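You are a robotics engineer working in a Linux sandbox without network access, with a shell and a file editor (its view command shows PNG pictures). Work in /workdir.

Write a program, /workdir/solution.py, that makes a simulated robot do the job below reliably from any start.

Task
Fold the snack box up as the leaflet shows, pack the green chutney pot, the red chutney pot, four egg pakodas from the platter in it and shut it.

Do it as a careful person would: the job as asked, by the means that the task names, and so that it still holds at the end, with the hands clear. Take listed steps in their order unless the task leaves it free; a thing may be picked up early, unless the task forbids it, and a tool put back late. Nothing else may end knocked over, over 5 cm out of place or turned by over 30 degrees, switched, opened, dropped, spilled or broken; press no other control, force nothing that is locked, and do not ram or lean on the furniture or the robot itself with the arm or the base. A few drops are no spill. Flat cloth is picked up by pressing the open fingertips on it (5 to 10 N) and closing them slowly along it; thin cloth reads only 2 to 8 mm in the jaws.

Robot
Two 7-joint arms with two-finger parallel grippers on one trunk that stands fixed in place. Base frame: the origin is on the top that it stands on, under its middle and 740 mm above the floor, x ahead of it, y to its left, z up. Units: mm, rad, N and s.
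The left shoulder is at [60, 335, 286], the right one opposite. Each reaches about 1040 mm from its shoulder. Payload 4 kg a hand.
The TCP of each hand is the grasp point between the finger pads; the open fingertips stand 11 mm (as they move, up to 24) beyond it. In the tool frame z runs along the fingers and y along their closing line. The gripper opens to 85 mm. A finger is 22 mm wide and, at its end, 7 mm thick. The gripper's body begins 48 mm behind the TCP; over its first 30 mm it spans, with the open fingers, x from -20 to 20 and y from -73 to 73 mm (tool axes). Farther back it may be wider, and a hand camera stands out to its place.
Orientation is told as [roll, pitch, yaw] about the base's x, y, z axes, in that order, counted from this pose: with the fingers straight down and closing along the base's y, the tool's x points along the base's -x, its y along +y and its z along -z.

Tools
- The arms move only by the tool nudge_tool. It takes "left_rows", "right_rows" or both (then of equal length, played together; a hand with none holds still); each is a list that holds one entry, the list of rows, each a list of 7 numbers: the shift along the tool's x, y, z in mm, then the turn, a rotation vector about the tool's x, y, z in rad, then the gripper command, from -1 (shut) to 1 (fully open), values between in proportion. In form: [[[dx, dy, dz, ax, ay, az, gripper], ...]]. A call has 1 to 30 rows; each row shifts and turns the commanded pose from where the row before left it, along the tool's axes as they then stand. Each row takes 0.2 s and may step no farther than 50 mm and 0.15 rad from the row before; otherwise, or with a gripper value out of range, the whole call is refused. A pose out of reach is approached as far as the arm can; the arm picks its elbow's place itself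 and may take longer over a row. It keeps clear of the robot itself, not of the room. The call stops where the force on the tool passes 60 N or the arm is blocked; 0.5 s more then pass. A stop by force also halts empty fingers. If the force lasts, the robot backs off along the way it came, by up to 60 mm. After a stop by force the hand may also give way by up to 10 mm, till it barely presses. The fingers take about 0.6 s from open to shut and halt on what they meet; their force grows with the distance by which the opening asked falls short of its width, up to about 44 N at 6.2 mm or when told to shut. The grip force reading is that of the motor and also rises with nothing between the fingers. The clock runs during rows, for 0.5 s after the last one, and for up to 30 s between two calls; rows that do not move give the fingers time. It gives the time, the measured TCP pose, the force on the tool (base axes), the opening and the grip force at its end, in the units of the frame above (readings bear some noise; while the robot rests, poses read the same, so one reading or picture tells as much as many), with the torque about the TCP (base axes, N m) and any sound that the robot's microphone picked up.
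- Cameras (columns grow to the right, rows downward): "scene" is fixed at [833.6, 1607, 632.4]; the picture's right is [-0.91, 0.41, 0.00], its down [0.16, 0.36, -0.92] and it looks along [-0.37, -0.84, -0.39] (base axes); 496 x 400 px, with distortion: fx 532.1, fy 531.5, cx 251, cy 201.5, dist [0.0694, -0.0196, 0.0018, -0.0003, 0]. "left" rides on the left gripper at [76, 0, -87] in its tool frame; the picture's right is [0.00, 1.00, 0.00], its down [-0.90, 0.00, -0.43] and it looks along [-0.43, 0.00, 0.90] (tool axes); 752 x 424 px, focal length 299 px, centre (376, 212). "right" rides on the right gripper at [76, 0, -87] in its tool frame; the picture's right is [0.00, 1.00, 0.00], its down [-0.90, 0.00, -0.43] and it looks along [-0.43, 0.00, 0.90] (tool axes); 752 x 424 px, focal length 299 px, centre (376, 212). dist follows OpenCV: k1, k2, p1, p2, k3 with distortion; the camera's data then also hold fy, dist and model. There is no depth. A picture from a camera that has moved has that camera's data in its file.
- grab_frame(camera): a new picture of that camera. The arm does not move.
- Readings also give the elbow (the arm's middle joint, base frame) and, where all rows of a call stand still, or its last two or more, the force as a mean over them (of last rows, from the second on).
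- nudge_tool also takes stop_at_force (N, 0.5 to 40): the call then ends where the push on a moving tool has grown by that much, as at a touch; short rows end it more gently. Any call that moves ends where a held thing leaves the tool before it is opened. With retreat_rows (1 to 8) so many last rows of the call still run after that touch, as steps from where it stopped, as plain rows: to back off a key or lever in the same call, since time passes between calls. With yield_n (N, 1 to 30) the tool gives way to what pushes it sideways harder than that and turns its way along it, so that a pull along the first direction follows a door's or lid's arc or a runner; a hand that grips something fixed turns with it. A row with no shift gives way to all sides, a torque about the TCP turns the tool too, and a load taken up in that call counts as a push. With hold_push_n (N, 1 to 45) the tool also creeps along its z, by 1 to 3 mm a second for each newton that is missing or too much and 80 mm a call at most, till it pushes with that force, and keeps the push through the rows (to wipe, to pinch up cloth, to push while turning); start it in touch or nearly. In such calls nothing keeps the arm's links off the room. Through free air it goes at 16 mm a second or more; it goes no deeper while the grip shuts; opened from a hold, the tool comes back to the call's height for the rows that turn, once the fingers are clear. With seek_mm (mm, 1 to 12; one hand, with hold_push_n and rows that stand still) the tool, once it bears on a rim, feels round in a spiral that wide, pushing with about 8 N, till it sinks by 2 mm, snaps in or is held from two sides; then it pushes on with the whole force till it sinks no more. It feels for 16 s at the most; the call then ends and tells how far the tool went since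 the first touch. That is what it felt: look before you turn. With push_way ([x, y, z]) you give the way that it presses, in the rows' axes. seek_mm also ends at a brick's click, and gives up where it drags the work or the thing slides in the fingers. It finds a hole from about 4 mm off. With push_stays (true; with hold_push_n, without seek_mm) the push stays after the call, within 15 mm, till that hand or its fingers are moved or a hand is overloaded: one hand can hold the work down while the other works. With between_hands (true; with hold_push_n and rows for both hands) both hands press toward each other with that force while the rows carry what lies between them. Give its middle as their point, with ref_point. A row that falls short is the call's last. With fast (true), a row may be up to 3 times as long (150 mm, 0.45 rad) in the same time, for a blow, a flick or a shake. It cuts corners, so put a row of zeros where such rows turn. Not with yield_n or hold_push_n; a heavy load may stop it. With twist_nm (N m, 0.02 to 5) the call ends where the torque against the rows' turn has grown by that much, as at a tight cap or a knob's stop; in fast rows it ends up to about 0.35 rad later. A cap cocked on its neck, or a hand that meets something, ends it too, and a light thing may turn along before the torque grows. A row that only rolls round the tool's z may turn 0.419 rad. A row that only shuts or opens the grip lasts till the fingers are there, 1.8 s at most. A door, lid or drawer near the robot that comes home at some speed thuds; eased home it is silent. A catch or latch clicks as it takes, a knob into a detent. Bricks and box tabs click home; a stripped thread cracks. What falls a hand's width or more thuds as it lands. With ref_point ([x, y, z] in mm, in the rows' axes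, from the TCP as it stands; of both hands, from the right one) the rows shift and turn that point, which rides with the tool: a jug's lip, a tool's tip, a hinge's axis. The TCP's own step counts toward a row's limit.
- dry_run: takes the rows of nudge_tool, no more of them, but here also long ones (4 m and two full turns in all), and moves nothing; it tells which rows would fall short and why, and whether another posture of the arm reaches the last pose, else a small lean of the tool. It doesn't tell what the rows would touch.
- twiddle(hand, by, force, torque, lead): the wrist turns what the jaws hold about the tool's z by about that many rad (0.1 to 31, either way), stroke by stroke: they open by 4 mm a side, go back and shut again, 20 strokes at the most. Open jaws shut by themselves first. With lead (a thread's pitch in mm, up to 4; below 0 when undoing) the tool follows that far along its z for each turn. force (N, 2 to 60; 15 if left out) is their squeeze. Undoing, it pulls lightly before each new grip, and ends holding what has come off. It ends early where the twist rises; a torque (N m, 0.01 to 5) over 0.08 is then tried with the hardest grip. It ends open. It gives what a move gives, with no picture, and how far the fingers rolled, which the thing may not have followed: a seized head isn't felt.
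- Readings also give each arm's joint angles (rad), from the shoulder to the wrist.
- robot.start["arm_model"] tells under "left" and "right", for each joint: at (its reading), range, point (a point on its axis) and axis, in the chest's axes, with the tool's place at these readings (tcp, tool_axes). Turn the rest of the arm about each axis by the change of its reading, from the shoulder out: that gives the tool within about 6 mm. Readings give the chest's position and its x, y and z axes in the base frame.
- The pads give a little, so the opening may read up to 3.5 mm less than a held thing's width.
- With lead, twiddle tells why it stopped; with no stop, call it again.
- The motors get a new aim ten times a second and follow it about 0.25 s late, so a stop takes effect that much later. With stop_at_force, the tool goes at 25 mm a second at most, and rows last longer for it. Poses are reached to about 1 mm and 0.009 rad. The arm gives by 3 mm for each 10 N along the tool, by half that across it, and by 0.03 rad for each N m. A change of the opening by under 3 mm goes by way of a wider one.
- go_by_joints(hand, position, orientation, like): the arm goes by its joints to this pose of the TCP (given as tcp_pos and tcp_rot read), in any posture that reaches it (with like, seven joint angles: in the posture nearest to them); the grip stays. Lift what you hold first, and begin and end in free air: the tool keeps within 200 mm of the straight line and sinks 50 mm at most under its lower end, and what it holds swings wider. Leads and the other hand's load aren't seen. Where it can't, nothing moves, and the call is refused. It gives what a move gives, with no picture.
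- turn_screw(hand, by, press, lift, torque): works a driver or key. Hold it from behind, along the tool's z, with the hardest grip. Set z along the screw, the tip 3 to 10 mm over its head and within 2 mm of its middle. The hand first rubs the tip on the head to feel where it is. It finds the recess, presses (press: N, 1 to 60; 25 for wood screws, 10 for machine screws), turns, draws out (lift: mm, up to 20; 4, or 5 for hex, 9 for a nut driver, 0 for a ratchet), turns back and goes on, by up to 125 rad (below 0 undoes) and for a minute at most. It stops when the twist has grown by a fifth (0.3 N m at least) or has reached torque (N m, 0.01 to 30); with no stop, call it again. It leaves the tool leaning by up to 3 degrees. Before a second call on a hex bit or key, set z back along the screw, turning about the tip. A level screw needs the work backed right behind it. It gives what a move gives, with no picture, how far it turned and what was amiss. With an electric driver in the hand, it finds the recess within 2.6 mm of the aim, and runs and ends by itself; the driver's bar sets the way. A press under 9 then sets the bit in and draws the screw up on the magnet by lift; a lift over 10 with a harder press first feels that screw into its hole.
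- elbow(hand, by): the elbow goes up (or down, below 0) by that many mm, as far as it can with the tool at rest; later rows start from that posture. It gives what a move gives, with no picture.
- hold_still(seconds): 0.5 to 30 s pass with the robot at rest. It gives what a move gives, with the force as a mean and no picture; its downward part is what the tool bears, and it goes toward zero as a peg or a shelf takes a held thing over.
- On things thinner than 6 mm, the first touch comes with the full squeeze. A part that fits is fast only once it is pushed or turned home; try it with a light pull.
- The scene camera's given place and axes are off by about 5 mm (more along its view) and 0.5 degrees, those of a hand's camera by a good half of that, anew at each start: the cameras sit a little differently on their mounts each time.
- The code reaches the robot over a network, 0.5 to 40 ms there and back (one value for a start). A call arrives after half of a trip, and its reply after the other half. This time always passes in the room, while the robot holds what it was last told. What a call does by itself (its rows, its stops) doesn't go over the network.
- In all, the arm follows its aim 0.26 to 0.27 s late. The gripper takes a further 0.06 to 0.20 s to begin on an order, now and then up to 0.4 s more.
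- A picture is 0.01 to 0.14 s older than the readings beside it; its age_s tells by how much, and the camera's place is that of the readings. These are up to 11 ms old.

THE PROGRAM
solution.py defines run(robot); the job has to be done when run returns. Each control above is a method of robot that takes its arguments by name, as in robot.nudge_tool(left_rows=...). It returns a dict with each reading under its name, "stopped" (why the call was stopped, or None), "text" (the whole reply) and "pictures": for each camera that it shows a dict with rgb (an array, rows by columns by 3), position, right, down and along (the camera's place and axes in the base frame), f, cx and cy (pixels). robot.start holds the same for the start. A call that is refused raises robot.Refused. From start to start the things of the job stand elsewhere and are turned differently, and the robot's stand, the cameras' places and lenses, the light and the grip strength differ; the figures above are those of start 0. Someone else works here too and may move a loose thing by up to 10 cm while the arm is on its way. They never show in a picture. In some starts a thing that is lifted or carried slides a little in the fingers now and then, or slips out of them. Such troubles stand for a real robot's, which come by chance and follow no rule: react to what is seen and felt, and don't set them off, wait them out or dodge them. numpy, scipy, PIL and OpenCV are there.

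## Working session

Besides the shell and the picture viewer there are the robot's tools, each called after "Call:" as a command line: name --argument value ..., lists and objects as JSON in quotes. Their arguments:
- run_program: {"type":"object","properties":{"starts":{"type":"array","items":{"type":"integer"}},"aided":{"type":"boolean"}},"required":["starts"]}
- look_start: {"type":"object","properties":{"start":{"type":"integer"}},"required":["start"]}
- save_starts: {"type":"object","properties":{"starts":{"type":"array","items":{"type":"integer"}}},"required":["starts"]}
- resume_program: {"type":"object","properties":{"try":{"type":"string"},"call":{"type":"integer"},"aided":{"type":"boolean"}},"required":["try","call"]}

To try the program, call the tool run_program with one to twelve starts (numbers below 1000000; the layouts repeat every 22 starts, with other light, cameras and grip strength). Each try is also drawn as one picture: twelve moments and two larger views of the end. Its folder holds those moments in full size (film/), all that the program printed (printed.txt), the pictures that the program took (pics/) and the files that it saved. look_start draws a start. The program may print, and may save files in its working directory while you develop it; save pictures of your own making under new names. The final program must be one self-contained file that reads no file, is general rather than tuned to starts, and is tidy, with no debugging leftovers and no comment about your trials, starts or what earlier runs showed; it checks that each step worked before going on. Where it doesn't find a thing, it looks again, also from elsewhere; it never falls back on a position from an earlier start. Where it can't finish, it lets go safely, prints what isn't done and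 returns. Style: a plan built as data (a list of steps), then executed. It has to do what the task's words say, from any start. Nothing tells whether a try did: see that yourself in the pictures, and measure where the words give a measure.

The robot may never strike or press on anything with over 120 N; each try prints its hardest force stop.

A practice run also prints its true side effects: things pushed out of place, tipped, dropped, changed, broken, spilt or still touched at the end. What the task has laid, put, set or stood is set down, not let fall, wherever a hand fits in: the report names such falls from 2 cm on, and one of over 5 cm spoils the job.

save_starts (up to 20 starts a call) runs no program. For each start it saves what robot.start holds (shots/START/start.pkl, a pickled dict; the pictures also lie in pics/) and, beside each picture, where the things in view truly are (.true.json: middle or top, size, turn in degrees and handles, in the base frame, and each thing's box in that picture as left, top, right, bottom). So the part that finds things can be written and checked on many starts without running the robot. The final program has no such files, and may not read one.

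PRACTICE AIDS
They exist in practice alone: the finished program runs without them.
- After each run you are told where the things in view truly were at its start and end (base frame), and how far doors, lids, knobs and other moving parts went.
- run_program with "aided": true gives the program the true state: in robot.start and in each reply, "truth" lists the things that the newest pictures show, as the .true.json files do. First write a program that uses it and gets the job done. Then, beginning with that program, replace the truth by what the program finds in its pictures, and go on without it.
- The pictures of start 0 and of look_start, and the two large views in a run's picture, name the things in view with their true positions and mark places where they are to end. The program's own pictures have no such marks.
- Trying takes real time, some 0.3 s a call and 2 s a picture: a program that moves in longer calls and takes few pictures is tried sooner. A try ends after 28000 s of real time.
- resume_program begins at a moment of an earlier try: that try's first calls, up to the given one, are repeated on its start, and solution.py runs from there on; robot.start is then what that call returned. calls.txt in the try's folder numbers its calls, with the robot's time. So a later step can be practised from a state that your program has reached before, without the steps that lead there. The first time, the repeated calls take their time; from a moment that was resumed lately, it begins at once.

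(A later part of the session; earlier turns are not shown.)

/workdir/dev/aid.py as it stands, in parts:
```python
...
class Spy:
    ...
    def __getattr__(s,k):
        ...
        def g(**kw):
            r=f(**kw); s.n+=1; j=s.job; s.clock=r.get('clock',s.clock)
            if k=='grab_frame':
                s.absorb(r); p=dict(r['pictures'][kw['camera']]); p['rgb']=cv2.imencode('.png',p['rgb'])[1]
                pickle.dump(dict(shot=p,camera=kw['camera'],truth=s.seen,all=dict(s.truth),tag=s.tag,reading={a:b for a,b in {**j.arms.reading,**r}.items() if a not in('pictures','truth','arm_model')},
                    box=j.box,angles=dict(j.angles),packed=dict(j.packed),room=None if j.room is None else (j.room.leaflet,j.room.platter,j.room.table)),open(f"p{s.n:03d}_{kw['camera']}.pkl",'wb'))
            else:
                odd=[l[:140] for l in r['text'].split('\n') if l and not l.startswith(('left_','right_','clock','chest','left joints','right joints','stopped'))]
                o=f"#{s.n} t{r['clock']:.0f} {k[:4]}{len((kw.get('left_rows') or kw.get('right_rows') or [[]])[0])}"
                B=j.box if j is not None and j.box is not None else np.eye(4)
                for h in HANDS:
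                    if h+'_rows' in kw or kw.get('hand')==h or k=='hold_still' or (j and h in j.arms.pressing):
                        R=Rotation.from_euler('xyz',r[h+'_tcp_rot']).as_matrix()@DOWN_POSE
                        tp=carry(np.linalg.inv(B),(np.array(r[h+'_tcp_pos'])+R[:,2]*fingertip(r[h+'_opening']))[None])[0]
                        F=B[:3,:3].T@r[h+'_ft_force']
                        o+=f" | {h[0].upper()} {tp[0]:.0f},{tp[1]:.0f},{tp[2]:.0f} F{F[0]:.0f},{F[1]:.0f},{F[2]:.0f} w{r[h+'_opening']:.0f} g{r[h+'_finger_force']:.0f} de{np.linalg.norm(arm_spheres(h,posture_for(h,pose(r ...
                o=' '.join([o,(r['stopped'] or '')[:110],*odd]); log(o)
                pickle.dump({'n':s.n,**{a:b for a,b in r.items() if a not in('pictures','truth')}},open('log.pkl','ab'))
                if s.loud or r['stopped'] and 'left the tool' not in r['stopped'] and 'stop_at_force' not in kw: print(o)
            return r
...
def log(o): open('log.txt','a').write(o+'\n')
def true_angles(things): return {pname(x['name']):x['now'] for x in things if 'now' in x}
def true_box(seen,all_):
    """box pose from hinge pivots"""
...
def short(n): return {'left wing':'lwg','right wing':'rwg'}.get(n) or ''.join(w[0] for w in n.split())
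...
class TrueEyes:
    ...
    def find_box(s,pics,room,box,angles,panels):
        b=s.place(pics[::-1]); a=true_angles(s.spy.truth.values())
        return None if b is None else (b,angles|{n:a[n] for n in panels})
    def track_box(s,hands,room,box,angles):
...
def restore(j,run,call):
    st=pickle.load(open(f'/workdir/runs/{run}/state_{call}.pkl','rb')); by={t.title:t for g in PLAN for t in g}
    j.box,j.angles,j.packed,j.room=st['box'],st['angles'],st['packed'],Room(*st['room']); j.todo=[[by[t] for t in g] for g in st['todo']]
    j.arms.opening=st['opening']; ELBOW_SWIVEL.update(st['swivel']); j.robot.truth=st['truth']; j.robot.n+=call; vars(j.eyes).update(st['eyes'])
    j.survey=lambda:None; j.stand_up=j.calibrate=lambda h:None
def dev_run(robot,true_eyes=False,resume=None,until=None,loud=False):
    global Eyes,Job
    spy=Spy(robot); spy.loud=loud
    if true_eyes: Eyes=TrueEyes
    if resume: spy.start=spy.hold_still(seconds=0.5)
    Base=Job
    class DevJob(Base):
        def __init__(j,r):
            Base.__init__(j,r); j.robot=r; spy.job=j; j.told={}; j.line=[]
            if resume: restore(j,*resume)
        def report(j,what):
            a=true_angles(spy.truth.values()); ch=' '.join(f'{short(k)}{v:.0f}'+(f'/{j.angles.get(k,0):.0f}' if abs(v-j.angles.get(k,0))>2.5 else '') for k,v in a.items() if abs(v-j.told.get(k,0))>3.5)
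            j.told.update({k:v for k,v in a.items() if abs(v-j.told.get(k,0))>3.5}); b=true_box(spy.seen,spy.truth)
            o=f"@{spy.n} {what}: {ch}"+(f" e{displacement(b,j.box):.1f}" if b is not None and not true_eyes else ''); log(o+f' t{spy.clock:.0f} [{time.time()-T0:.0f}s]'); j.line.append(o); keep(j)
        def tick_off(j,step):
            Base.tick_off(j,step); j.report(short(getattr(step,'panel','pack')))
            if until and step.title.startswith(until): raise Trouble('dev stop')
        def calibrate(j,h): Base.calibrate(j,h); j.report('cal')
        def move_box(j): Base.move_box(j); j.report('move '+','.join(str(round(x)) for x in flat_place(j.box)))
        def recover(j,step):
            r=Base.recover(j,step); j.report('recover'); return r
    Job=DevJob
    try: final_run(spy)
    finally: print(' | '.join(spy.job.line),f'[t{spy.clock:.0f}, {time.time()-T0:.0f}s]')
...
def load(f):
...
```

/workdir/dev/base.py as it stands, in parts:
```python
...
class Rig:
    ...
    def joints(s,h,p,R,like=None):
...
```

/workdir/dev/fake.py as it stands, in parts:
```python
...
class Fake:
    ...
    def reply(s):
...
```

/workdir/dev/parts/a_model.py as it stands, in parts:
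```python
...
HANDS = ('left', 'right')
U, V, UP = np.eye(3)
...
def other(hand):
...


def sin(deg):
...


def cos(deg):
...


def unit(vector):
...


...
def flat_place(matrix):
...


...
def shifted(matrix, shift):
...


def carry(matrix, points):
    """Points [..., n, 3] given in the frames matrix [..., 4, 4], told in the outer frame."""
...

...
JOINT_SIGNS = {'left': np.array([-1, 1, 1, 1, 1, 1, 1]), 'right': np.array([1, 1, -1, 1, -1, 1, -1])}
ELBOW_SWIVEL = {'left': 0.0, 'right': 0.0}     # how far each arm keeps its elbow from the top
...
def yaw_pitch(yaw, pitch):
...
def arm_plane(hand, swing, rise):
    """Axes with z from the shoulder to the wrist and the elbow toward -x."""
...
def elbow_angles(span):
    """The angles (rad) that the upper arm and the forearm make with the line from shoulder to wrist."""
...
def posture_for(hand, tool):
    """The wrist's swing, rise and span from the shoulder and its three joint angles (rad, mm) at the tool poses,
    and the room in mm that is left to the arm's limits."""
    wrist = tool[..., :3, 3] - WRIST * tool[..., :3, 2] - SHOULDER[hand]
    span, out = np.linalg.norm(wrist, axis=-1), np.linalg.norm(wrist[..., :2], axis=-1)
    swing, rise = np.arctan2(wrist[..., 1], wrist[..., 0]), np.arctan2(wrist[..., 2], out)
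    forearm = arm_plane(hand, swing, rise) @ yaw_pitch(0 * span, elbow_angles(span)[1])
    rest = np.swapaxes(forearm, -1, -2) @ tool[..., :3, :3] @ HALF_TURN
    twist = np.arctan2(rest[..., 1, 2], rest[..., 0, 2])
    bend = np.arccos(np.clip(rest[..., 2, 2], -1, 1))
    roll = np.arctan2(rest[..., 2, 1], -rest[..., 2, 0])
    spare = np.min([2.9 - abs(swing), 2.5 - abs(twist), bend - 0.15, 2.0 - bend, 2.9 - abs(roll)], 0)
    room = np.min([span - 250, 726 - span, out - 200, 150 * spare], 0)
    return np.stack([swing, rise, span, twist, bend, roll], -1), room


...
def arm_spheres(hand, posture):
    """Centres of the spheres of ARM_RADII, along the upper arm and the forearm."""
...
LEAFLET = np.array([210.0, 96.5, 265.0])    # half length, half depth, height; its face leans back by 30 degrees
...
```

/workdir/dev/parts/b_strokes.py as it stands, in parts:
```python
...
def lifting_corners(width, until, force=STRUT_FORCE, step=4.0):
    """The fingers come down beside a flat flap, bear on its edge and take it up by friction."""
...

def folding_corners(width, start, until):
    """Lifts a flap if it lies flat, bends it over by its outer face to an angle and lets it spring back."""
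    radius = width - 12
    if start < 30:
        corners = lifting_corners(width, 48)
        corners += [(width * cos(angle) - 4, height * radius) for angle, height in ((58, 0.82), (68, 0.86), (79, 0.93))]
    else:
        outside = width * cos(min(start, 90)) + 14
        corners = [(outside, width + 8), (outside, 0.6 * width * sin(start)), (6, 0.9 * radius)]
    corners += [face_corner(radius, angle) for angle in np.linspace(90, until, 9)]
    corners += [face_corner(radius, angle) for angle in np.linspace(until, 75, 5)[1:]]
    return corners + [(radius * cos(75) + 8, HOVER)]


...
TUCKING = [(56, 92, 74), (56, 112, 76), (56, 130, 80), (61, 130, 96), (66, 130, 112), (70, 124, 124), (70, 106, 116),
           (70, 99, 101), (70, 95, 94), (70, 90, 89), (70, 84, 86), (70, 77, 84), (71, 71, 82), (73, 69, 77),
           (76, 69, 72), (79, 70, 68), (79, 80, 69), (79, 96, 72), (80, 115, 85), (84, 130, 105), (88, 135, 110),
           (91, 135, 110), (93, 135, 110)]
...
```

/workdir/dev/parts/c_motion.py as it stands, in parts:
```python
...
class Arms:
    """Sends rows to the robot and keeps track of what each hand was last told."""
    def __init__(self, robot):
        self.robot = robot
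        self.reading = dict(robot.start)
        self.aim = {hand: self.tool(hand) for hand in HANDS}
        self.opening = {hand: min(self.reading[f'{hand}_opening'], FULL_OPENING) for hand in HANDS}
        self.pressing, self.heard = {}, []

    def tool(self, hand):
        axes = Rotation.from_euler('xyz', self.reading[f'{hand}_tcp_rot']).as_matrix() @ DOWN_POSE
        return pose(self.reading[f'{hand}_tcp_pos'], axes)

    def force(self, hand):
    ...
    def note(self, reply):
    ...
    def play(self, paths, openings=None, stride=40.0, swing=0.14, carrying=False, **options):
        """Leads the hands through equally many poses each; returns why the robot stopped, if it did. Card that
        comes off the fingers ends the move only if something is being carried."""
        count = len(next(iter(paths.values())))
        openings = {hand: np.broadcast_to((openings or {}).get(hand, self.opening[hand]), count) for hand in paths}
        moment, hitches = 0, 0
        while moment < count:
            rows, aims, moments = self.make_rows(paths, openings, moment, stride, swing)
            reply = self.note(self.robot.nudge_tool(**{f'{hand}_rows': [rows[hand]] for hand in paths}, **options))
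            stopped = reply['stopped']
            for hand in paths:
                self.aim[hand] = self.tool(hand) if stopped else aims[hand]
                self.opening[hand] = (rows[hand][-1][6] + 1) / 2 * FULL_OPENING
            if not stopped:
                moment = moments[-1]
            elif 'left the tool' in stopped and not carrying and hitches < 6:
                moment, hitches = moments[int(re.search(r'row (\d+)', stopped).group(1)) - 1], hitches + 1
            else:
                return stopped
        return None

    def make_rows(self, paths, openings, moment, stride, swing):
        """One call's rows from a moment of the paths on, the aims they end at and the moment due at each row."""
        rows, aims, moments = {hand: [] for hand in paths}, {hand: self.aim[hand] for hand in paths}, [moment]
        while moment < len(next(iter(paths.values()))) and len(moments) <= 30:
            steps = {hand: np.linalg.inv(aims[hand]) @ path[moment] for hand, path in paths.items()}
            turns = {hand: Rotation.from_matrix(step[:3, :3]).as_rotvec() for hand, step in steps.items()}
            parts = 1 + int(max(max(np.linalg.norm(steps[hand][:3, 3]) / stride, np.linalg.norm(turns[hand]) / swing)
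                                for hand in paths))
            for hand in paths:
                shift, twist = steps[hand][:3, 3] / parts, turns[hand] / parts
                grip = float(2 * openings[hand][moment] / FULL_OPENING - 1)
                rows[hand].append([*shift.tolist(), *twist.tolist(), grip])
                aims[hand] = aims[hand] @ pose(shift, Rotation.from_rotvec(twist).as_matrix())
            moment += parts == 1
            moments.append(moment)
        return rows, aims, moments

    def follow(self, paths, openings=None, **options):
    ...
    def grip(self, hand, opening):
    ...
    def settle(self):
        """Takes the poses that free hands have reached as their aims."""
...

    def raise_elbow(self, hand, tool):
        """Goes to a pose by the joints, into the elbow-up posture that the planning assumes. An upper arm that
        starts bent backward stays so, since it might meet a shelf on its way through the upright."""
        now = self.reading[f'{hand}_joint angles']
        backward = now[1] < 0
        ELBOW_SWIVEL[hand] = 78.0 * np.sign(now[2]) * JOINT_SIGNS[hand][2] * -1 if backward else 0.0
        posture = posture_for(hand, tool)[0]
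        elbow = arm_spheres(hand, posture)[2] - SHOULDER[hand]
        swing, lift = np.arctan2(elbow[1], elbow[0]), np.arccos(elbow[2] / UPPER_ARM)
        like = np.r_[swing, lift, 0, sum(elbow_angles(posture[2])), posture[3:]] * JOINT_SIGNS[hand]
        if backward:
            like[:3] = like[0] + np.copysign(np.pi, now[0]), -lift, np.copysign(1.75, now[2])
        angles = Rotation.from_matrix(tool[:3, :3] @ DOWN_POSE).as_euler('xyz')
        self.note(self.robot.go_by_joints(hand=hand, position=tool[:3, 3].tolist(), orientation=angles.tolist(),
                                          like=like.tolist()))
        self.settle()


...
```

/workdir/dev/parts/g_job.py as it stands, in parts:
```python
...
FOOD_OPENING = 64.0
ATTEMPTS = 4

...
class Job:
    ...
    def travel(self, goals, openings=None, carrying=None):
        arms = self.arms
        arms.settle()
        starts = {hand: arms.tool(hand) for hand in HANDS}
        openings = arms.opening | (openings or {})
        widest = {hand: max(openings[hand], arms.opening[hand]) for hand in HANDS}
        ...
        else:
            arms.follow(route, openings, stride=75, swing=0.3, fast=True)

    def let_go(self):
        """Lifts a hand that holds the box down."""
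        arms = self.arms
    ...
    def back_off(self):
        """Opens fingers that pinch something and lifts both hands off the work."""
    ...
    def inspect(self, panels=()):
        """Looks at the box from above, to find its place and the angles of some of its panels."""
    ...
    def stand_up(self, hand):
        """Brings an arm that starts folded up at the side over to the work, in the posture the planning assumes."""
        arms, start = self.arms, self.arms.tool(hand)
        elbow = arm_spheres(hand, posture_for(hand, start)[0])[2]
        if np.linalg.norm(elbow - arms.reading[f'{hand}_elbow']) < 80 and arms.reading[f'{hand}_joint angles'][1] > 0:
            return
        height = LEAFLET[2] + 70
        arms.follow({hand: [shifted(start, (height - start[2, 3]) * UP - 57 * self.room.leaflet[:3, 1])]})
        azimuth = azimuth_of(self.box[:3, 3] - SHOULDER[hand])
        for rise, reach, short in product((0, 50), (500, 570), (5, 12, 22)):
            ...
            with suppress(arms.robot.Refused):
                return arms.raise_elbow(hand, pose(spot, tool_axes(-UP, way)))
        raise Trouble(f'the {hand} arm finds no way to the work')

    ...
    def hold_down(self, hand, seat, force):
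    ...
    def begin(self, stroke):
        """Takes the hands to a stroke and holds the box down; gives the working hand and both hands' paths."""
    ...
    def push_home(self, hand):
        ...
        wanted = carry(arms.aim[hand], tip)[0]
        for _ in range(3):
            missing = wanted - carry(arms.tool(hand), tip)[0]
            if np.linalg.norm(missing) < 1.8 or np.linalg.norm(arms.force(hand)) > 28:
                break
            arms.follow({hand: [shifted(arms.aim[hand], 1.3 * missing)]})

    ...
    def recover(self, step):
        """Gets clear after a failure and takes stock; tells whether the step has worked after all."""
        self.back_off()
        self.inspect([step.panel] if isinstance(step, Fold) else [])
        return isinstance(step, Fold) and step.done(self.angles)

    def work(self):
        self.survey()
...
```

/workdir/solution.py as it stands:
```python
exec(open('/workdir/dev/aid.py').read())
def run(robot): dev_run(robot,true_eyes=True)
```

```bash
cd /workdir; sed -n 17,26p runs/062_start13/log.txt | cut -c1-250; echo; sed -n 27,36p runs/062_start13/log.txt | cut -c1-120; echo; sed -n 17,30p runs/062_start3/log.txt | cut -c1-120; echo; sed -n 273,292p runs/062_start3/log.txt | cut -c1-120; cat dev/swivel.py dev/lib.py
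```

```text
#23 t60 nudg12 | L -1,49,75 F-0,1,0 w50 g0 de75 | R 1,-156,73 F-0,0,0 w0 g17 de3 
#26 t62 nudg4 | L 1,51,6 F1,1,6 w50 g1 de76 
#27 t64 nudg5 | L 1,51,5 F-0,-7,37 w56 g13 de78 
#28 t70 nudg30 | L 2,56,5 F-1,-0,37 w57 g13 de79 | R 0,-66,27 F-4,-10,9 w0 g11 de7 
#29 t71 nudg1 | L 2,56,5 F0,0,36 w57 g13 de79 | R 0,-63,24 F-6,-13,12 w0 g11 de4 
#30 t72 nudg1 | L 1,56,5 F-2,1,7 w51 g1 de79 | R 2,-61,26 F-1,-2,4 w0 g17 de3 stopped in row 1 (left hand): the force on the tool passed its limit at 60 N (the readings are from after the  stops so far: 1, the hardest at 60 N
#31 t73 nudg2 | L 1,56,5 F-2,1,7 w51 g1 de80 | R 1,-61,68 F-0,-0,-0 w0 g17 de3  stops so far: 1, the hardest at 60 N
#32 t74 nudg3 | L 0,50,81 F1,-1,0 w50 g0 de78  stops so far: 1, the hardest at 60 N
#33 t77 nudg13 | L -13,11,237 F-1,-0,-0 w50 g0 de33 | R -13,-207,238 F-1,-0,-1 w0 g17 de16  stops so far: 1, the hardest at 60 N
@35 recover: lfe-12/0 lw76 lbe-12/0 t77 [145s]

#36 t84 nudg12 | L -1,158,74 F-0,-0,-0 w0 g17 de128 | R 0,-50,73 F-0,0,-1 w50 g0 de13  stops so far: 1, the hardest at 6
#39 t86 nudg4 | R 0,-51,6 F-1,-1,3 w50 g1 de19  stops so far: 1, the hardest at 60 N
#40 t87 nudg5 | R 0,-50,5 F-4,-1,31 w55 g10 de20  stops so far: 1, the hardest at 60 N
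#41 t94 nudg30 | L 1,65,27 F-2,6,16 w0 g11 de123 | R 1,-52,5 F-6,-2,38 w57 g14 de17  stops so far: 1, the hardest at 60 
#42 t94 nudg1 | L 1,62,24 F-3,5,24 w0 g11 de123 | R 1,-52,5 F-5,-3,38 w57 g14 de17  stops so far: 1, the hardest at 60 N
#43 t95 nudg1 | L 1,58,16 F-2,7,29 w0 g11 de121 | R 1,-52,5 F-6,-2,38 w57 g15 de18  stops so far: 1, the hardest at 60 N
#44 t104 hold0 | L 1,58,16 F-3,6,26 w0 g11 de121 | R 1,-52,5 F-6,-3,38 w57 g14 de17  stops so far: 1, the hardest at 60 
#45 t106 nudg5 | L -1,116,74 F1,0,0 w0 g17 de127 | R 1,-52,5 F-5,-3,39 w57 g15 de17  stops so far: 1, the hardest at 60 
#46 t107 nudg3 | R -1,-59,20 F1,-1,-3 w53 g0 de17 stopped in row 3 (right hand): the held thing left the tool; the comma
#47 t108 nudg2 | R -0,-49,87 F-0,0,1 w50 g0 de15  stops so far: 1, the hardest at 60 N

#23 t65 nudg6 | L 28,1,77 F0,-1,1 w50 g0 de128 | R 23,-159,72 F-1,0,-0 w0 g34 de185 
#26 t66 nudg4 | L 27,-2,8 F-2,1,7 w51 g1 de138 
#27 t68 nudg5 | L 27,-2,8 F-6,-3,38 w52 g9 de140 
#28 t74 nudg30 | L 28,-2,8 F-7,-1,37 w53 g9 de140 | R 27,-57,20 F-1,0,1 w0 g34 de159 
#29 t75 nudg1 | L 28,-2,8 F-6,-2,38 w53 g9 de140 | R 23,-59,18 F-0,-1,1 w0 g33 de165 
#30 t83 hold0 | L 28,-1,8 F-7,-1,39 w53 g9 de141 | R 23,-59,17 F-0,0,0 w0 g34 de162 
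#31 t85 nudg5 | L 28,-1,8 F-6,-2,38 w53 g9 de141 | R 24,-114,77 F-1,0,-0 w0 g34 de173 
#32 t86 nudg3 | L 29,1,12 F0,1,0 w50 g0 de138 stopped in row 3 (left hand): the held thing left the tool; the commanded 
#33 t87 nudg2 | L 30,-2,84 F0,-1,0 w50 g0 de122 
#34 t91 nudg16 | L 25,16,250 F-1,-1,-1 w50 g0 de37 | R -162,-150,156 F-0,1,-0 w0 g34 de185 
#37 t91 nudg1 | L 23,16,265 F1,1,0 w50 g0 de42 
#38 t92 nudg1 | R -163,-151,171 F0,-0,-0 w0 g34 de183 
#39 t93 nudg1 | L 28,4,235 F-0,-0,-1 w50 g0 de28 
@41 recover: lw9 t93 [162s]

#342 t649 nudg12 | L -380,-2,72 F-0,-0,-0 w0 g33 de34 | R -198,-2,75 F0,0,-0 w51 g0 de72 
#345 t650 nudg4 | R -208,1,6 F2,-1,3 w51 g1 de79 
#346 t652 nudg5 | R -207,1,6 F1,-4,31 w53 g9 de87 
#347 t658 nudg30 | L -324,1,46 F-4,1,25 w0 g34 de31 | R -203,2,5 F3,-5,40 w54 g14 de87 
#348 t659 nudg1 | L -323,1,45 F-2,-1,1 w0 g32 de27 | R -204,2,6 F1,-1,5 w50 g1 de84 stopped in row 1 (left hand): the fo
#349 t660 nudg1 | L -321,-0,74 F1,-1,0 w0 g34 de28 | R -203,3,6 F1,-3,4 w50 g0 de84  stops so far: 1, the hardest at 60 
#350 t661 nudg3 | R -205,-1,80 F-0,0,-1 w50 g0 de65  stops so far: 1, the hardest at 60 N
#351 t663 nudg6 | L -344,240,157 F1,0,-1 w0 g34 de17 | R -49,-138,182 F-1,-0,-0 w50 g0 de167  stops so far: 1, the harde
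@353 recover:  t663 [1519s]
#354 t667 nudg6 | L -386,-1,75 F-0,-0,1 w0 g33 de39 | R -198,-1,75 F0,-0,-0 w50 g0 de67  stops so far: 1, the hardest at
#357 t668 nudg4 | R -208,1,6 F-0,-1,3 w50 g0 de73  stops so far: 1, the hardest at 60 N
#358 t670 nudg5 | R -207,1,5 F-0,-4,32 w52 g9 de81  stops so far: 1, the hardest at 60 N
#359 t676 nudg30 | L -323,-1,39 F-3,-1,-1 w0 g33 de30 | R -207,1,5 F-1,-7,39 w53 g12 de82  stops so far: 1, the hardest 
#360 t677 nudg1 | L -323,-2,39 F-2,1,1 w0 g34 de30 | R -207,1,5 F-0,-7,40 w53 g13 de82  stops so far: 1, the hardest at 
#361 t678 nudg1 | L -325,0,37 F-2,-1,0 w0 g33 de31 | R -207,1,5 F-0,-8,40 w53 g13 de82  stops so far: 1, the hardest at 
#362 t682 hold0 | L -325,1,37 F-3,-1,1 w0 g32 de31 | R -207,1,5 F-0,-7,39 w53 g13 de82  stops so far: 1, the hardest at 
#363 t684 nudg5 | L -342,-1,75 F-1,1,0 w0 g34 de34 | R -207,1,5 F-1,-7,39 w53 g13 de82  stops so far: 1, the hardest at 
#364 t684 nudg3 | R -208,-1,6 F-0,-1,1 w50 g0 de75 stopped in row 3 (right hand): the held thing left the tool; the comm
#365 t686 nudg2 | R -203,-2,81 F-1,0,1 w50 g0 de62  stops so far: 1, the hardest at 60 N
#366 t688 nudg6 | L -231,185,158 F0,-0,-0 w0 g34 de10 | R -50,-139,184 F-1,0,0 w50 g0 de150  stops so far: 1, the hardes
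exec(open('/workdir/dev/lib.py').read())
def logs(run):
    out=[]
    with open(f'/workdir/runs/{run}/log.pkl','rb') as f:
        while 1:
            try: out.append(pickle.load(f))
            except EOFError: return out
def swivel(r,h):
    R=Rotation.from_euler('xyz',r[h+'_tcp_rot']).as_matrix()@DOWN_POSE
    p=posture_for(h,pose(r[h+'_tcp_pos'],R))[0]
    e=yaw_pitch(p[0],np.pi/2-p[1]).T@(np.array(r[h+'_elbow'])-SHOULDER[h])
    return np.degrees(np.arctan2(-e[1],-e[0])),p
if __name__=='__main__':
  for run in sys.argv[2:]:
    last=None
    for r in logs(run):
        s=[swivel(r,h)[0] for h in HANDS]
        if last is None or np.abs(np.subtract(s,last)).max()>float(sys.argv[1]):
            print(run[:3],round(r['clock']),'L%.0f R%.0f'%tuple(s),'Rq',np.round(r['right_joint angles'],1),'elb',np.round(r['right_elbow']),'tcp',np.round(r['right_tcp_pos']),'span',round(swivel(r,'right')[1][2])); last=s
import glob,pickle,json,time,sys,os
_src=''.join(open(f).read() for f in sorted(glob.glob('/workdir/dev/parts/*.py')))
open('/tmp/built_%d.py'%os.getuid(),'w').write(_src)
exec(compile(_src,'/tmp/built_%d.py'%os.getuid(),'exec'))
np.set_printoptions(precision=1,suppress=True,linewidth=200)
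def truths(n):
    T={}
    for f in glob.glob(f'/workdir/shots/{n}/pics/*.true.json'):
        for x in json.load(open(f))['things']: T[x['name']]=x
    return T
def tpose(x,dy=0): return flat_pose(*x['centre'][:2],x['yaw']+dy)
def layouts():
    out={}
    for f in glob.glob('/workdir/shots/*/pics/*.true.json'):
        for x in json.load(open(f))['things']: out.setdefault(int(f.split('/')[3])%22,{})[x['name']]=x
    out[1].setdefault('snack box leaflet',{'centre':[-190,200,0],'yaw':93}); out[13].setdefault('snack box leaflet',{'centre':[460,130,0],'yaw':-130})
    return out
def true_table(n):
    r=np.sqrt(.5); n%=22
    if n==1: return np.array([[1,0,-310],[-1,0,-470],[0,-1,-452],[0,1,-900.]])
    if n==4: return np.array([[1,0,-700],[-1,0,-62],[0,1,-428],[0,-1,-900.]])
    if n==9: return np.array([[1,0,-650],[-1,0,-122],[0,1,-376],[0,-1,-900.]])
    return np.array([[-r,r,-275],[r,-r,-480],[r,r,-940],[-r,-r,-200.]])
def world(n):
    T=layouts()[n%22]; box=tpose(T['snack box'],-90); l=tpose(T['snack box leaflet']); p=tpose(T['platter'])
    return box,Room(l,p,true_table(n))
```

```bash
cd /workdir; sed -n 380,393p runs/062_start3/log.txt | cut -c1-130; grep -n "def " dev/lid.py; sed -n '/def shut/,$p' dev/lid.py | cut -c1-260 | tail -50; cat runs/055_*/printed.txt | cut -c1-200 | tail -22
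```

```text
#478 t854 nudg7 | L -348,-1,129 F0,-0,0 w0 g30 de66 | R 97,-32,79 F0,1,0 w0 g34 de69  stops so far: 1, the hardest at 60 N
#481 t855 nudg3 | R 95,-30,55 F0,-1,5 w0 g32 de74  stops so far: 1, the hardest at 60 N
#482 t857 nudg5 | R 96,-29,54 F0,-4,19 w0 g32 de76  stops so far: 1, the hardest at 60 N
#483 t863 nudg27 | L 2,-1,126 F-1,1,1 w0 g30 de15 | R 97,-28,54 F1,-5,20 w0 g32 de76  stops so far: 1, the hardest at 60 N
#484 t864 nudg1 | R 101,-29,59 F0,-0,0 w0 g34 de71  stops so far: 1, the hardest at 60 N
#485 t870 nudg30 | L 23,1,75 F-0,1,1 w0 g32 de14 | R 134,-32,91 F-0,0,1 w0 g34 de76  stops so far: 1, the hardest at 60 N
#486 t872 nudg4 | L 25,1,61 F0,1,15 w0 g32 de16 | R 145,-31,101 F0,-0,1 w0 g33 de77  stops so far: 1, the hardest at 60 N
#487 t881 hold0 | L 24,1,60 F-0,0,12 w0 g32 de11 | R 145,-31,101 F-0,1,0 w0 g34 de77  stops so far: 1, the hardest at 60 N
#488 t882 nudg3 | L 25,-0,105 F-0,-1,0 w0 g30 de16  stops so far: 1, the hardest at 60 N
#489 t884 nudg6 | L 57,27,265 F0,-1,0 w0 g30 de3 | R 212,-93,238 F1,-0,-1 w0 g34 de49  stops so far: 1, the hardest at 60 N
#492 t885 nudg1 | L 76,25,278 F0,-0,-1 w0 g30 de1  stops so far: 1, the hardest at 60 N
#493 t886 nudg1 | R 236,-89,253 F-1,-0,0 w0 g34 de44  stops so far: 1, the hardest at 60 N
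#494 t887 nudg3 | L 56,-7,285 F-0,1,-0 w0 g31 de13  stops so far: 1, the hardest at 60 N
@496 recover: l68 lf-5/90 t887 [2001s]
1:def lid_point(wall, lid, along, depth=0.0):
7:def raising_corners():
18:def raise_stroke(angles):
23:def rim_choices():
32:def raise_stroke(angles):
37:def raising_corners():
46:def raising_choices(light=1.6):
67:def raise_stroke(angles):
71:def shutting_choices():
90:def shut_stroke(angles):
94:def raising_choices():
114:def raise_stroke(angles):
118:def tucking_choices():
127:def shut_stroke(angles):
130:def shutting_choices():
151:def tucking_choices():
163:def shut_stroke(angles):
    states = [{**angles, 'back wall': wall, 'lid': lid} for wall, lid in ((0, 0), (90, -10))]
    return Stroke(raising_choices(), holding_choices().clear_of(states), 25, peak=-7, dwell=8)

def tucking_choices():
    """The shut fingers' inner lower corner stands just over the front wall and just inside it."""
    paths, costs = [], []
    for v, lean, side in product((0, -30, 30), (0, -12, 12, -24, 24), (1, -1)):
        axes = turn(V, 12) @ tool_axes(-cos(lean) * UP - sin(lean) * V, side * U)
        paths.append([tip_pose([77 + tip_reach(axes, U), v, 58 + tip_reach(axes, UP)], axes)])
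        costs.append(0.2 * abs(lean) + 0.03 * abs(v))
    return Choices(np.array(paths), np.zeros(1), np.array(costs))

def shut_stroke(angles):
    return Stroke(shutting_choices(), tucking_choices(), 0)

def shutting_choices():
    """The shut fingers come under the lid's edge from behind and lead it up. They bear on it near its hinge while
    the wings go in, which keeps the back wall upright, and press it home."""
    paths, costs = [], []
    for v, tilt, lean, side in product((0, -25, 25), (15, 25), (0, -12, 12, -24, 24), (1, -1)):
        axes = turn(-V, tilt) @ tool_axes(-cos(lean) * UP - sin(lean) * V, side * U)
        down, ahead = turn(-V, tilt) @ -UP, turn(-V, tilt) @ U
        tips = []
        for wall in np.linspace(16, 82 - tilt, 10):
            edge = carry(panel_frames({'back wall': wall, 'lid': wall / 9})['lid'], np.array([[-318.6, v, 0]]))[0]
            tips.append(edge + (28 - wall / 10 - tip_reach(axes, down)) * down - FINGER_HALF_WIDTH * ahead)
        tips = [tips[0] + [-36, 0, 90], tips[0] + [-18, 0, 0]] + tips
        for wall, lid, along in [(72, 8, 148), (80, 10, 135), (86, 14, 112), (89, 19, 92)] + [
                (89, lid, min(60 + lid, 128)) for lid in range(24, 94, 4)]:
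            frame = panel_frames({'back wall': wall, 'lid': lid})['lid']
            tips.append(carry(frame, np.array([[-145 - along, v, 0]]))[0] - tip_reach(axes, frame[:3, 2]) * frame[:3, 2])
        tips += [tips[-1] + rise * UP for rise in (8, 20, 50)]
        paths.append([tip_pose(tip, axes) for tip in tips])
        costs.append(0.15 * abs(lean) + 0.03 * abs(v) + 0.1 * tilt)
    return Choices(np.array(paths), np.zeros(len(paths[0])), np.array(costs))

def tucking_choices():
    """The shut fingers press on the front wall's top, back off, and push the lid's flap in over that wall."""
    paths, costs = [], []
    for v, lean, side in product((0, -30, 30), (0, -12, 12, -24, 24), (1, -1)):
        axes = turn(V, 15) @ tool_axes(-cos(lean) * UP - sin(lean) * V, side * U)
        tuck = np.array([77 + tip_reach(axes, U), v, 58 + tip_reach(axes, UP)])
        tips = [[95, v, 55 + 7 * abs(sin(lean))]] + [tuck + [u, 0, z] for u, z in (
            (9, 6), (50, 14), (32, 12), (20, 8), (10, 4), (0, 0), (12, 4), (50, 25))]
        paths.append([tip_pose(np.array(tip), axes) for tip in tips])
        costs.append(0.2 * abs(lean) + 0.03 * abs(v))
    return Choices(np.array(paths), np.zeros(len(paths[0])), np.array(costs))

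def shut_stroke(angles):
    return Stroke(shutting_choices(), tucking_choices(), 20)
Pick(score=np.float64(15.398615163431383), room=np.float64(20.198615163431384), hand='left', work=np.int64(1), hold=np.int64(6))
Pick(score=np.float64(11.302501535352143), room=np.float64(20.198615163431384), hand='left', work=np.int64(1), hold=np.int64(6))
@309 edge d-1,0,-0.3 tilt0 l=4 lwg=90 rwg=84 lf=45 lw=89 rw=89
@311 56 d0,0,0.2 tilt0 bw=90 l=54 lwg=90 rwg=87 lf=45 lw=89
#312 t637 | L 17,-1,100 F-1,0,2 w0 de30 | R 121,-33,95 F2,-1,-1 w0 de154 
@313 (70, 106, 116) d0,-0,-0.0 tilt0 l=68 lwg=90 rwg=87 lf=47 lw=89 rw=89
#314 t638 | L 16,-1,101 F-3,-1,2 w0 de28 | R 100,-32,64 F3,0,0 w0 de148 
@315 (70, 84, 86) d-1,0,-0.3 tilt0 bw=89 l=69 lwg=90 rwg=87 lw=89 rw=89
#316 t639 | L 17,0,100 F-3,1,5 w0 de28 | R 89,-33,58 F4,0,0 w0 de144 
@317 (71, 71, 82) d-2,2,-1.9 tilt0 bw=90 l=69 lwg=90 rwg=87 lw=89 rw=89
#318 t640 | L 25,-1,83 F-4,1,3 w0 de34 | R 87,-32,57 F5,-1,12 w0 de147 
@319 (79, 70, 68) d-1,1,-1.1 tilt0 bw=90 l=77 lwg=90 rwg=87 lw=89 rw=89
#320 t642 | L 28,-2,80 F-1,1,2 w0 de33 | R 137,-30,65 F0,0,0 w0 de166 
@321 (80, 115, 85) d-0,0,0.2 tilt0 bw=90 l=79 lwg=90 rwg=88 lw=89 rw=89
#322 t643 | L 30,-3,56 F1,0,3 w0 de38 | R 155,-28,90 F-0,1,0 w0 de168 
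@323 (93, 135, 110) d-0,-0,-0.1 tilt0 bw=90 l=91 lwg=90 rwg=88 lw=89 rw=89
#324 t654 | L 30,-3,56 F-1,-1,1 w0 de38 | R 155,-28,90 F1,0,0 w0 de169 
#325 t655 | L 30,-3,106 F-1,-0,0 w0 de30 
@326 up d-0,0,0.1 tilt0 l=92 lwg=90 rwg=88 lw=89 rw=89
#327 t675 | L 30,-3,106 F-1,-0,0 w0 de28 | R 155,-28,90 F-0,-0,-1 w0 de169 
@328 later d0,-0,0.0 tilt0 l=92 lwg=90 rwg=88 lw=89 rw=89
```

```bash
cd /workdir; python - <<'E'
import re
def sub(f,a,b,n=1):
    s=open(f).read(); assert s.count(a)>=1,(f,a); open(f,'w').write(s.replace(a,b,n))
A='dev/parts/a_model.py'; B='dev/parts/b_strokes.py'; C='dev/parts/c_motion.py'; F='dev/parts/f_steps.py'; G='dev/parts/g_job.py'
sub(A,"""    forearm = arm_plane(hand, swing, rise) @ yaw_pitch(0 * span, elbow_angles(span)[1])
    rest =""","""    upper, lower = elbow_angles(span)
    forearm = arm_plane(hand, swing, rise) @ yaw_pitch(0 * span, lower)
    rest =""")
sub(A,"""    spare = np.min([2.9 - abs(swing), 2.5 - abs(twist), bend - 0.15, 2.0 - bend, 2.9 - abs(roll)], 0)
""","""    upright = 1.45 - rise - upper * (ELBOW_SWIVEL[hand] == 0)
    spare = np.min([2.9 - abs(swing), 2.5 - abs(twist), bend - 0.15, 2.0 - bend, 2.9 - abs(roll), upright], 0)
""")
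sub(C,"""            if not stopped:
                moment = moments[-1]
""","""            if not stopped and 'out of reach' in reply['text'] and self.falls_short(paths):
                return 'a pose is out of reach'
            if not stopped:
                moment = moments[-1]
""")
sub(C,"""    def make_rows(""","""    def falls_short(self, hands):
        corners = 100 * np.eye(3)
        return any(abs(carry(self.aim[hand], corners) - carry(self.tool(hand), corners)).max() > 22 for hand in hands)

    def make_rows(""")
sub(C,'''    def raise_elbow(self, hand, tool):
        """Goes to a pose by the joints, into the elbow-up posture that the planning assumes. An upper arm that
        starts bent backward stays so, since it might meet a shelf on its way through the upright."""
        now = self.reading[f'{hand}_joint angles']
        backward = now[1] < 0
        ELBOW_SWIVEL[hand] = 78.0 * np.sign(now[2]) * JOINT_SIGNS[hand][2] * -1 if backward else 0.0
        posture''','''    def joints(self, hand):
        return np.array(self.reading[f'{hand}_joint angles'])

    def elbow_drift(self, hand):
        """The way from the elbow to where the planning assumes it."""
        return arm_spheres(hand, posture_for(hand, self.tool(hand))[0])[2] - self.reading[f'{hand}_elbow']

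    def mind_elbow(self, hand):
        drift = self.elbow_drift(hand)
        if np.linalg.norm(drift) > 85 and abs(drift[2]) > 8:
            with suppress(self.robot.Refused):
                self.note(self.robot.elbow(hand=hand, by=float(np.clip(drift[2], -300, 300))))

    def take_posture(self, hand, tool):
        """Goes to a pose by the joints, into the posture that the planning assumes."""
        now = self.joints(hand)
        posture''')
sub(C,"        if backward:\n            like[:3]","        if ELBOW_SWIVEL[hand]:\n            like[:3]")
sub(G,'''        """Brings an arm that starts folded up at the side over to the work, in the posture the planning assumes."""
        arms, start = self.arms, self.arms.tool(hand)
        elbow = arm_spheres(hand, posture_for(hand, start)[0])[2]
        if np.linalg.norm(elbow - arms.reading[f'{hand}_elbow']) < 80 and arms.reading[f'{hand}_joint angles'][1] > 0:
            return
        height = LEAFLET[2] + 70
        arms.follow({hand: [shifted(start, (height - start[2, 3]) * UP - 57 * self.room.leaflet[:3, 1])]})
''','''        """Brings an arm that is not in the posture that the planning assumes into it, over the work."""
        arms, start = self.arms, self.arms.tool(hand)
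        if np.linalg.norm(arms.elbow_drift(hand)) < 150 and (arms.joints(hand)[1] < 0) == bool(ELBOW_SWIVEL[hand]):
            return
        height = LEAFLET[2] + 70
        arms.settle()
        arms.play({hand: [shifted(start, (height - start[2, 3]) * UP - 57 * self.room.leaflet[:3, 1])]})
''')
sub(G,"return arms.raise_elbow(hand","return arms.take_posture(hand")
sub(C,"""        self.pressing, self.heard = {}, []
""","""        self.pressing, self.heard = {}, []
        for hand in HANDS:
            # An upper arm that starts bent backward stays so: it might meet a shelf on its way through the upright.
            _, lift, roll = self.joints(hand)[:3] * JOINT_SIGNS[hand][:3]
            ELBOW_SWIVEL[hand] = -78.0 * np.sign(roll) if lift < 0 else 0.0
""")
sub(G,"""            arms.follow(route, openings, stride=75, swing=0.3, fast=True)
""","""            arms.follow(route, openings, stride=75, swing=0.3, fast=True)
        for hand in route:
            arms.mind_elbow(hand)
""")
sub(G,"""        self.back_off()
        self.inspect([step""","""        self.back_off()
        for hand in HANDS:
            self.arms.mind_elbow(hand)
            self.stand_up(hand)
        self.inspect([step""")
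sub(G,"""        for _ in range(3):
            missing = wanted - carry(arms.tool(hand), tip)[0]
            if np.linalg.norm(missing) < 1.8 or np.linalg.norm(arms.force(hand)) > 28:
                break
            arms.follow({hand: [shifted(arms.aim[hand], 1.3 * missing)]})""","""        for _ in range(5):
            missing = wanted - carry(arms.tool(hand), tip)[0]
            if np.linalg.norm(missing) < 1.8 or np.linalg.norm(arms.force(hand)) > 26:
                break
            arms.follow({hand: [shifted(arms.aim[hand], min(1.3 * np.linalg.norm(missing), 6) * unit(missing))]})""")
sub(G,"ATTEMPTS = 4","ATTEMPTS = 5")
sub(B,'''def folding_corners(width, start, until):
    """Lifts a flap if it lies flat, bends it over by its outer face to an angle and lets it spring back."""
    radius = width - 12
    if start < 30:
        corners = lifting_corners(width, 48)
        corners += [(width * cos(angle) - 4, height * radius) for angle, height in ((58, 0.82), (68, 0.86), (79, 0.93))]
    else:
        outside = width * cos(min(start, 90)) + 14
        corners = [(outside, width + 8), (outside, 0.6 * width * sin(start)), (6, 0.9 * radius)]
''','''def folding_corners(width, start, until):
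    """Lifts a flap if it lies flat, bends it over by its outer face to an angle and lets it spring back. The
    fingers slip from the edge to the face on a long way over; on a short one they let go and come again."""
    radius, corners = width - 12, []
    if start < 30 and until > 120:
        corners = lifting_corners(width, 48)
        corners += [(width * cos(angle) - 4, height * radius) for angle, height in ((58, 0.82), (68, 0.86), (79, 0.93))]
    else:
        if start < 30:
            corners, start = lifting_corners(width, 76, step=7.6) + [(14, width + 8)], 32
        outside = width * cos(min(start, 90)) + 14
        corners += [(outside, width + 8), (outside, 0.5 * width * sin(start)), (14, 0.55 * radius), (6, 0.8 * radius)]
''')
A2='dev/aid.py'
sub(A2,"return None if b is None else (b,angles|{n:a[n] for n in panels})","a=true_angles([x for p in pics for x in p.seen])\n        return None if b is None or any(n not in a for n in panels) else (b,angles|{n:a[n] for n in panels})")
open(A2,'a').write('''
def peek(j,tag,cam='scene'):
    j.robot.tag='peek'; j.robot.grab_frame(camera=cam); j.robot.tag=''; a=true_angles(j.robot.seen); b=true_box(j.robot.seen,j.robot.truth)
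    ch=' '.join(f'{short(k)}{v:.0f}' for k,v in a.items() if abs(v-j.told.get(k,0))>1.5); j.told.update({k:v for k,v in a.items() if abs(v-j.told.get(k,0))>1.5})
    d=flat_place(np.linalg.inv(j.box)@b) if b is not None else [0,0,0]
    o=f'  ~{tag}: {ch}'+(f' d{d[0]:.0f},{d[1]:.0f},{d[2]:.1f}' if np.abs(d).max()>1 else ''); log(o)
    if j.robot.loud: print(o)
''')
sub(A2,"odd=[l[:140] for l in r['text'].split('\\n') if l and not l.startswith((","odd=[l[:140] for l in r['text'].split('\\n') if l and not l.startswith(('stops so',")
sub(A2,"def dev_run(robot,true_eyes=False,resume=None,until=None,loud=False):","def dev_run(robot,true_eyes=False,resume=None,until=None,loud=False,patch={}):")
sub(A2,"    Job=DevJob\n","    for k,v in patch.items(): setattr(DevJob,k,v)\n    Job=DevJob\n")
sub(A2,"j.survey=lambda:None; j.stand_up=j.calibrate=lambda h:None","j.survey=lambda:None; j.calibrate=lambda h:None; j.arms.mind_elbow('left'); j.arms.mind_elbow('right')")
E
grep -n "joint angles\|class Fake\|def \|elbow" dev/fake.py | head -30; cat runs/062_start4/calls.txt | sed -n 118,123p; grep -c . runs/062_start4/calls.txt
```

```text
4:class Fake:
6:    def __init__(s,n):
9:    def reply(s):
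12:    def nudge_tool(s,**k):
19:    def hold_still(s,seconds): s.t+=seconds; return s.reply()
20:    def go_by_joints(s,hand,position,orientation,like): s.T[hand]=pose(position,Rotation.from_euler('xyz',orientation).as_matrix()@DOWN_POSE); return s.reply()
22:    def __init__(s,robot,arms): s.arms=arms; s.left=[('green',(-39,78)),('red',(39,78))]+[('pakoda',p) for p in product((-39,39),(-82,-6))]; s.n=0
23:    def first(s,c): return None
24:    def take(s,c): s.n+=1; return SimpleNamespace(place=s.arms.tool(c)@CAMERA_POSE) if c in HANDS else None
25:    def survey(s,p): return s.world
26:    def calibrate(s,p,room,box): return box
27:    def track_room(s,p,room,box,angles): return room
28:    def find_box(s,p,room,box,angles,panels): return box,angles
29:    def track_box(s,hands,room,box,angles): s.n+=1; return box
30:    def find_food(s,p,room,box): return room,[(k,carry(room.platter,np.array([[*p,12.]]))[0]) for k,p in s.left]
31:    def track_food(s,hand,kind,foot):
35:def trial(n,seed=0):
44:    def do2(step): do(step); out.append(''.join(w[0] for w in getattr(step,'panel','p').split()))
45:    def sl2(h,g,p,o): sl(h,g,p,o); out.append(f"[{h[0].upper()}{','.join(str(round(x)) for x in flat_place(j.box))}]")
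118 268.6 s nudge_tool
119 268.6 s grab_frame
120 268.6 s grab_frame
121 271.5 s nudge_tool
122 271.6 s grab_frame
123 271.6 s grab_frame
230
```

```bash
cd /workdir; cat > /tmp/t.py <<'E'
exec(open('/workdir/dev/lib.py').read())
from types import SimpleNamespace as NS
for n in range(22):
    st=pickle.load(open(f'shots/{n}/start.pkl','rb')); a=Arms(NS(start=st))
    print(n,[(round(np.linalg.norm(a.elbow_drift(h))),ELBOW_SWIVEL[h],round(float(posture_for(h,a.tool(h))[1]))) for h in HANDS],end=' ')
E
python /tmp/t.py; sed -n 4,21p dev/fake.py
```

```text
0 [(18, 0.0, 1), (261, np.float64(-78.0), -36)] 1 [(14, 0.0, 66), (35, 0.0, 45)] 2 [(40, 0.0, 10), (133, np.float64(-78.0), -36)] 3 [(41, 0.0, 44), (177, np.float64(-78.0), 52)] 4 [(11, 0.0, 1), (4, 0.0, 36)] 5 [(27, 0.0, 46), (259, np.float64(-78.0), -36)] 6 [(57, 0.0, 4), (111, np.float64(-78.0), 52)] 7 [(45, 0.0, 16), (157, np.float64(-78.0), 52)] 8 [(42, 0.0, 48), (157, np.float64(-78.0), 52)] 9 [(30, 0.0, 35), (4, 0.0, 53)] 10 [(21, 0.0, 7), (82, np.float64(-78.0), 52)] 11 [(50, 0.0, 47), (261, np.float64(-78.0), -36)] 12 [(31, 0.0, 7), (84, np.float64(-78.0), 52)] 13 [(60, 0.0, 45), (231, np.float64(-78.0), -36)] 14 [(23, 0.0, 2), (258, np.float64(-78.0), -36)] 15 [(36, 0.0, 13), (112, np.float64(-78.0), 52)] 16 [(38, 0.0, 29), (156, np.float64(-78.0), 52)] 17 [(29, 0.0, 29), (175, np.float64(-78.0), 52)] 18 [(29, 0.0, 4), (230, np.float64(-78.0), -36)] 19 [(83, 0.0, 28), (178, np.float64(-78.0), 52)] 20 [(57, 0.0, 46), (259, np.float64(-78.0), -36)] 21 [(28, 0.0, 11), (120, np.float64(-78.0), 52)] class Fake:
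    Refused=KeyError
    def __init__(s,n):
        s.start=pickle.load(open(f'/workdir/shots/{n%22}/start.pkl','rb')); s.r={k:v for k,v in s.start.items() if k!='pictures'}; s.r['stopped']=None; s.t=0; s.calls=0
        s.T={h:pose(s.r[h+'_tcp_pos'],Rotation.from_euler('xyz',s.r[h+'_tcp_rot']).as_matrix()@DOWN_POSE) for h in HANDS}
    def reply(s):
        for h in HANDS: s.r[h+'_tcp_pos']=s.T[h][:3,3].copy(); s.r[h+'_tcp_rot']=Rotation.from_matrix(s.T[h][:3,:3]@DOWN_POSE).as_euler('xyz')
        s.calls+=1; s.r['heard']='click'; return dict(s.r)
    def nudge_tool(s,**k):
        for h in HANDS:
            if h+'_rows' in k:
                rows=k[h+'_rows'][0]
                for r in rows: s.T[h]=s.T[h]@pose(r[:3],Rotation.from_rotvec(r[3:6]).as_matrix())
                w=(r[6]+1)*42.5; s.r[h+'_opening']=max(w,3) ; s.r[h+'_finger_force']=20 if w<43 else 0; s.r[h+'_ft_force']=[0,0,k.get('hold_push_n',0)]
        s.t+=0.2*len(rows)+0.5; return s.reply()
    def hold_still(s,seconds): s.t+=seconds; return s.reply()
    def go_by_joints(s,hand,position,orientation,like): s.T[hand]=pose(position,Rotation.from_euler('xyz',orientation).as_matrix()@DOWN_POSE); return s.reply()
class Eyes:
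```

```bash
cd /workdir; cat > /tmp/ed.py <<'E'
def sub(f,a,b,n=1):
    s=open(f).read(); assert s.count(a)>=1,(f,a); open(f,'w').write(s.replace(a,b,n))
A='dev/parts/a_model.py'; B='dev/parts/b_strokes.py'; C='dev/parts/c_motion.py'; D='dev/parts/d_slide.py'; E='dev/parts/e_sight.py'; F='dev/parts/f_steps.py'; G='dev/parts/g_job.py'; AID='dev/aid.py'
E
python - <<'E'
exec(open('/tmp/ed.py').read())
sub(G,"""        if np.linalg.norm(arms.elbow_drift(hand)) < 150 and (arms.joints(hand)[1] < 0) == bool(ELBOW_SWIVEL[hand]):
            return
""","")
sub(G,"""            self.arms.mind_elbow(hand)
            self.stand_up(hand)
""","""            self.arms.mind_elbow(hand)
            if self.arms.astray(hand):
                self.stand_up(hand)
""")
sub(G,"""        for hand in HANDS:
            self.stand_up(hand)
        for hand in HANDS:
            self.calibrate""","""        for hand in HANDS:
            if ELBOW_SWIVEL[hand] or self.arms.astray(hand):
                self.stand_up(hand)
        for hand in HANDS:
            self.calibrate""")
sub(C,"""    def take_posture(""","""    def astray(self, hand):
        return np.linalg.norm(self.elbow_drift(hand)) > 170 or (self.joints(hand)[1] < 0) != bool(ELBOW_SWIVEL[hand])

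    def take_posture(""")
sub(AID,"j.calibrate=lambda h:None;","j.calibrate=lambda h:None; su=j.stand_up; j.stand_up=lambda h:j.failures and su(h);")
sub('dev/fake.py',"        s.calls+=1;","        for h in HANDS: s.r[h+'_elbow']=arm_spheres(h,posture_for(h,s.T[h])[0])[2]\n        s.r['text']=''; s.calls+=1;")
E
cat > solution.py <<'E'
exec(open('/workdir/dev/aid.py').read())
def lock(self, stroke):
    arms = self.arms
    fork, path, holds = self.begin(stroke)
    presser = other(fork)
    arms.heard.clear()
    for a,b in ((0,7),(7,11),(11,14),(14,17)):
        arms.follow({fork: path[a:b]}, {fork: stroke.work.openings[a:b]}); peek(self,b)
    self.let_go()
    self.travel({presser: shifted(holds[-1], 22 * UP)})
    self.hold_down(presser, holds[-1], 37); peek(self,'press')
    for opening in (7.5, 4, 15, 6, 0, 15, 5, 15, 0, 15):
        if arms.heard.count('click') < 2:
            arms.grip(fork, opening); peek(self,opening)
    arms.grip(fork, 34)
    self.let_go()
    arms.follow({fork: [shifted(path[-1], rise * UP) for rise in (20, 56)]})
def shut(self, stroke):
    arms = self.arms
    pusher, path, tucks = self.begin(stroke)
    tucker, handover = other(pusher), len(path) - len(TUCKING) - 3
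    arms.follow({pusher: path[:handover]}); peek(self,'56')
    del arms.pressing[tucker]
    arms.settle()
    arms.follow({tucker: [shifted(arms.tool(tucker), 24 * UP)]})
    arms.settle()
    for a,b in ((0,6),(6,8),(8,10),(10,12),(12,14),(14,16),(16,19),(19,23)):
        arms.follow({pusher: path[handover+a:handover+b], tucker: tucks[handover+a:handover+b]}, stride=12); peek(self,TUCKING[b-1])
    raise KeyError
def run(robot):
    global ATTEMPTS
    if robot.start['clock']<500: dev_run(robot,true_eyes=True,resume=('062_start4',120),until='roll',loud=True,patch=dict(lock=lock,recover=lambda j,s:1/0))
    else: dev_run(robot,true_eyes=True,resume=('062_start3',477),loud=True,patch=dict(shut=shut))
E
```

```text
(no output)
```

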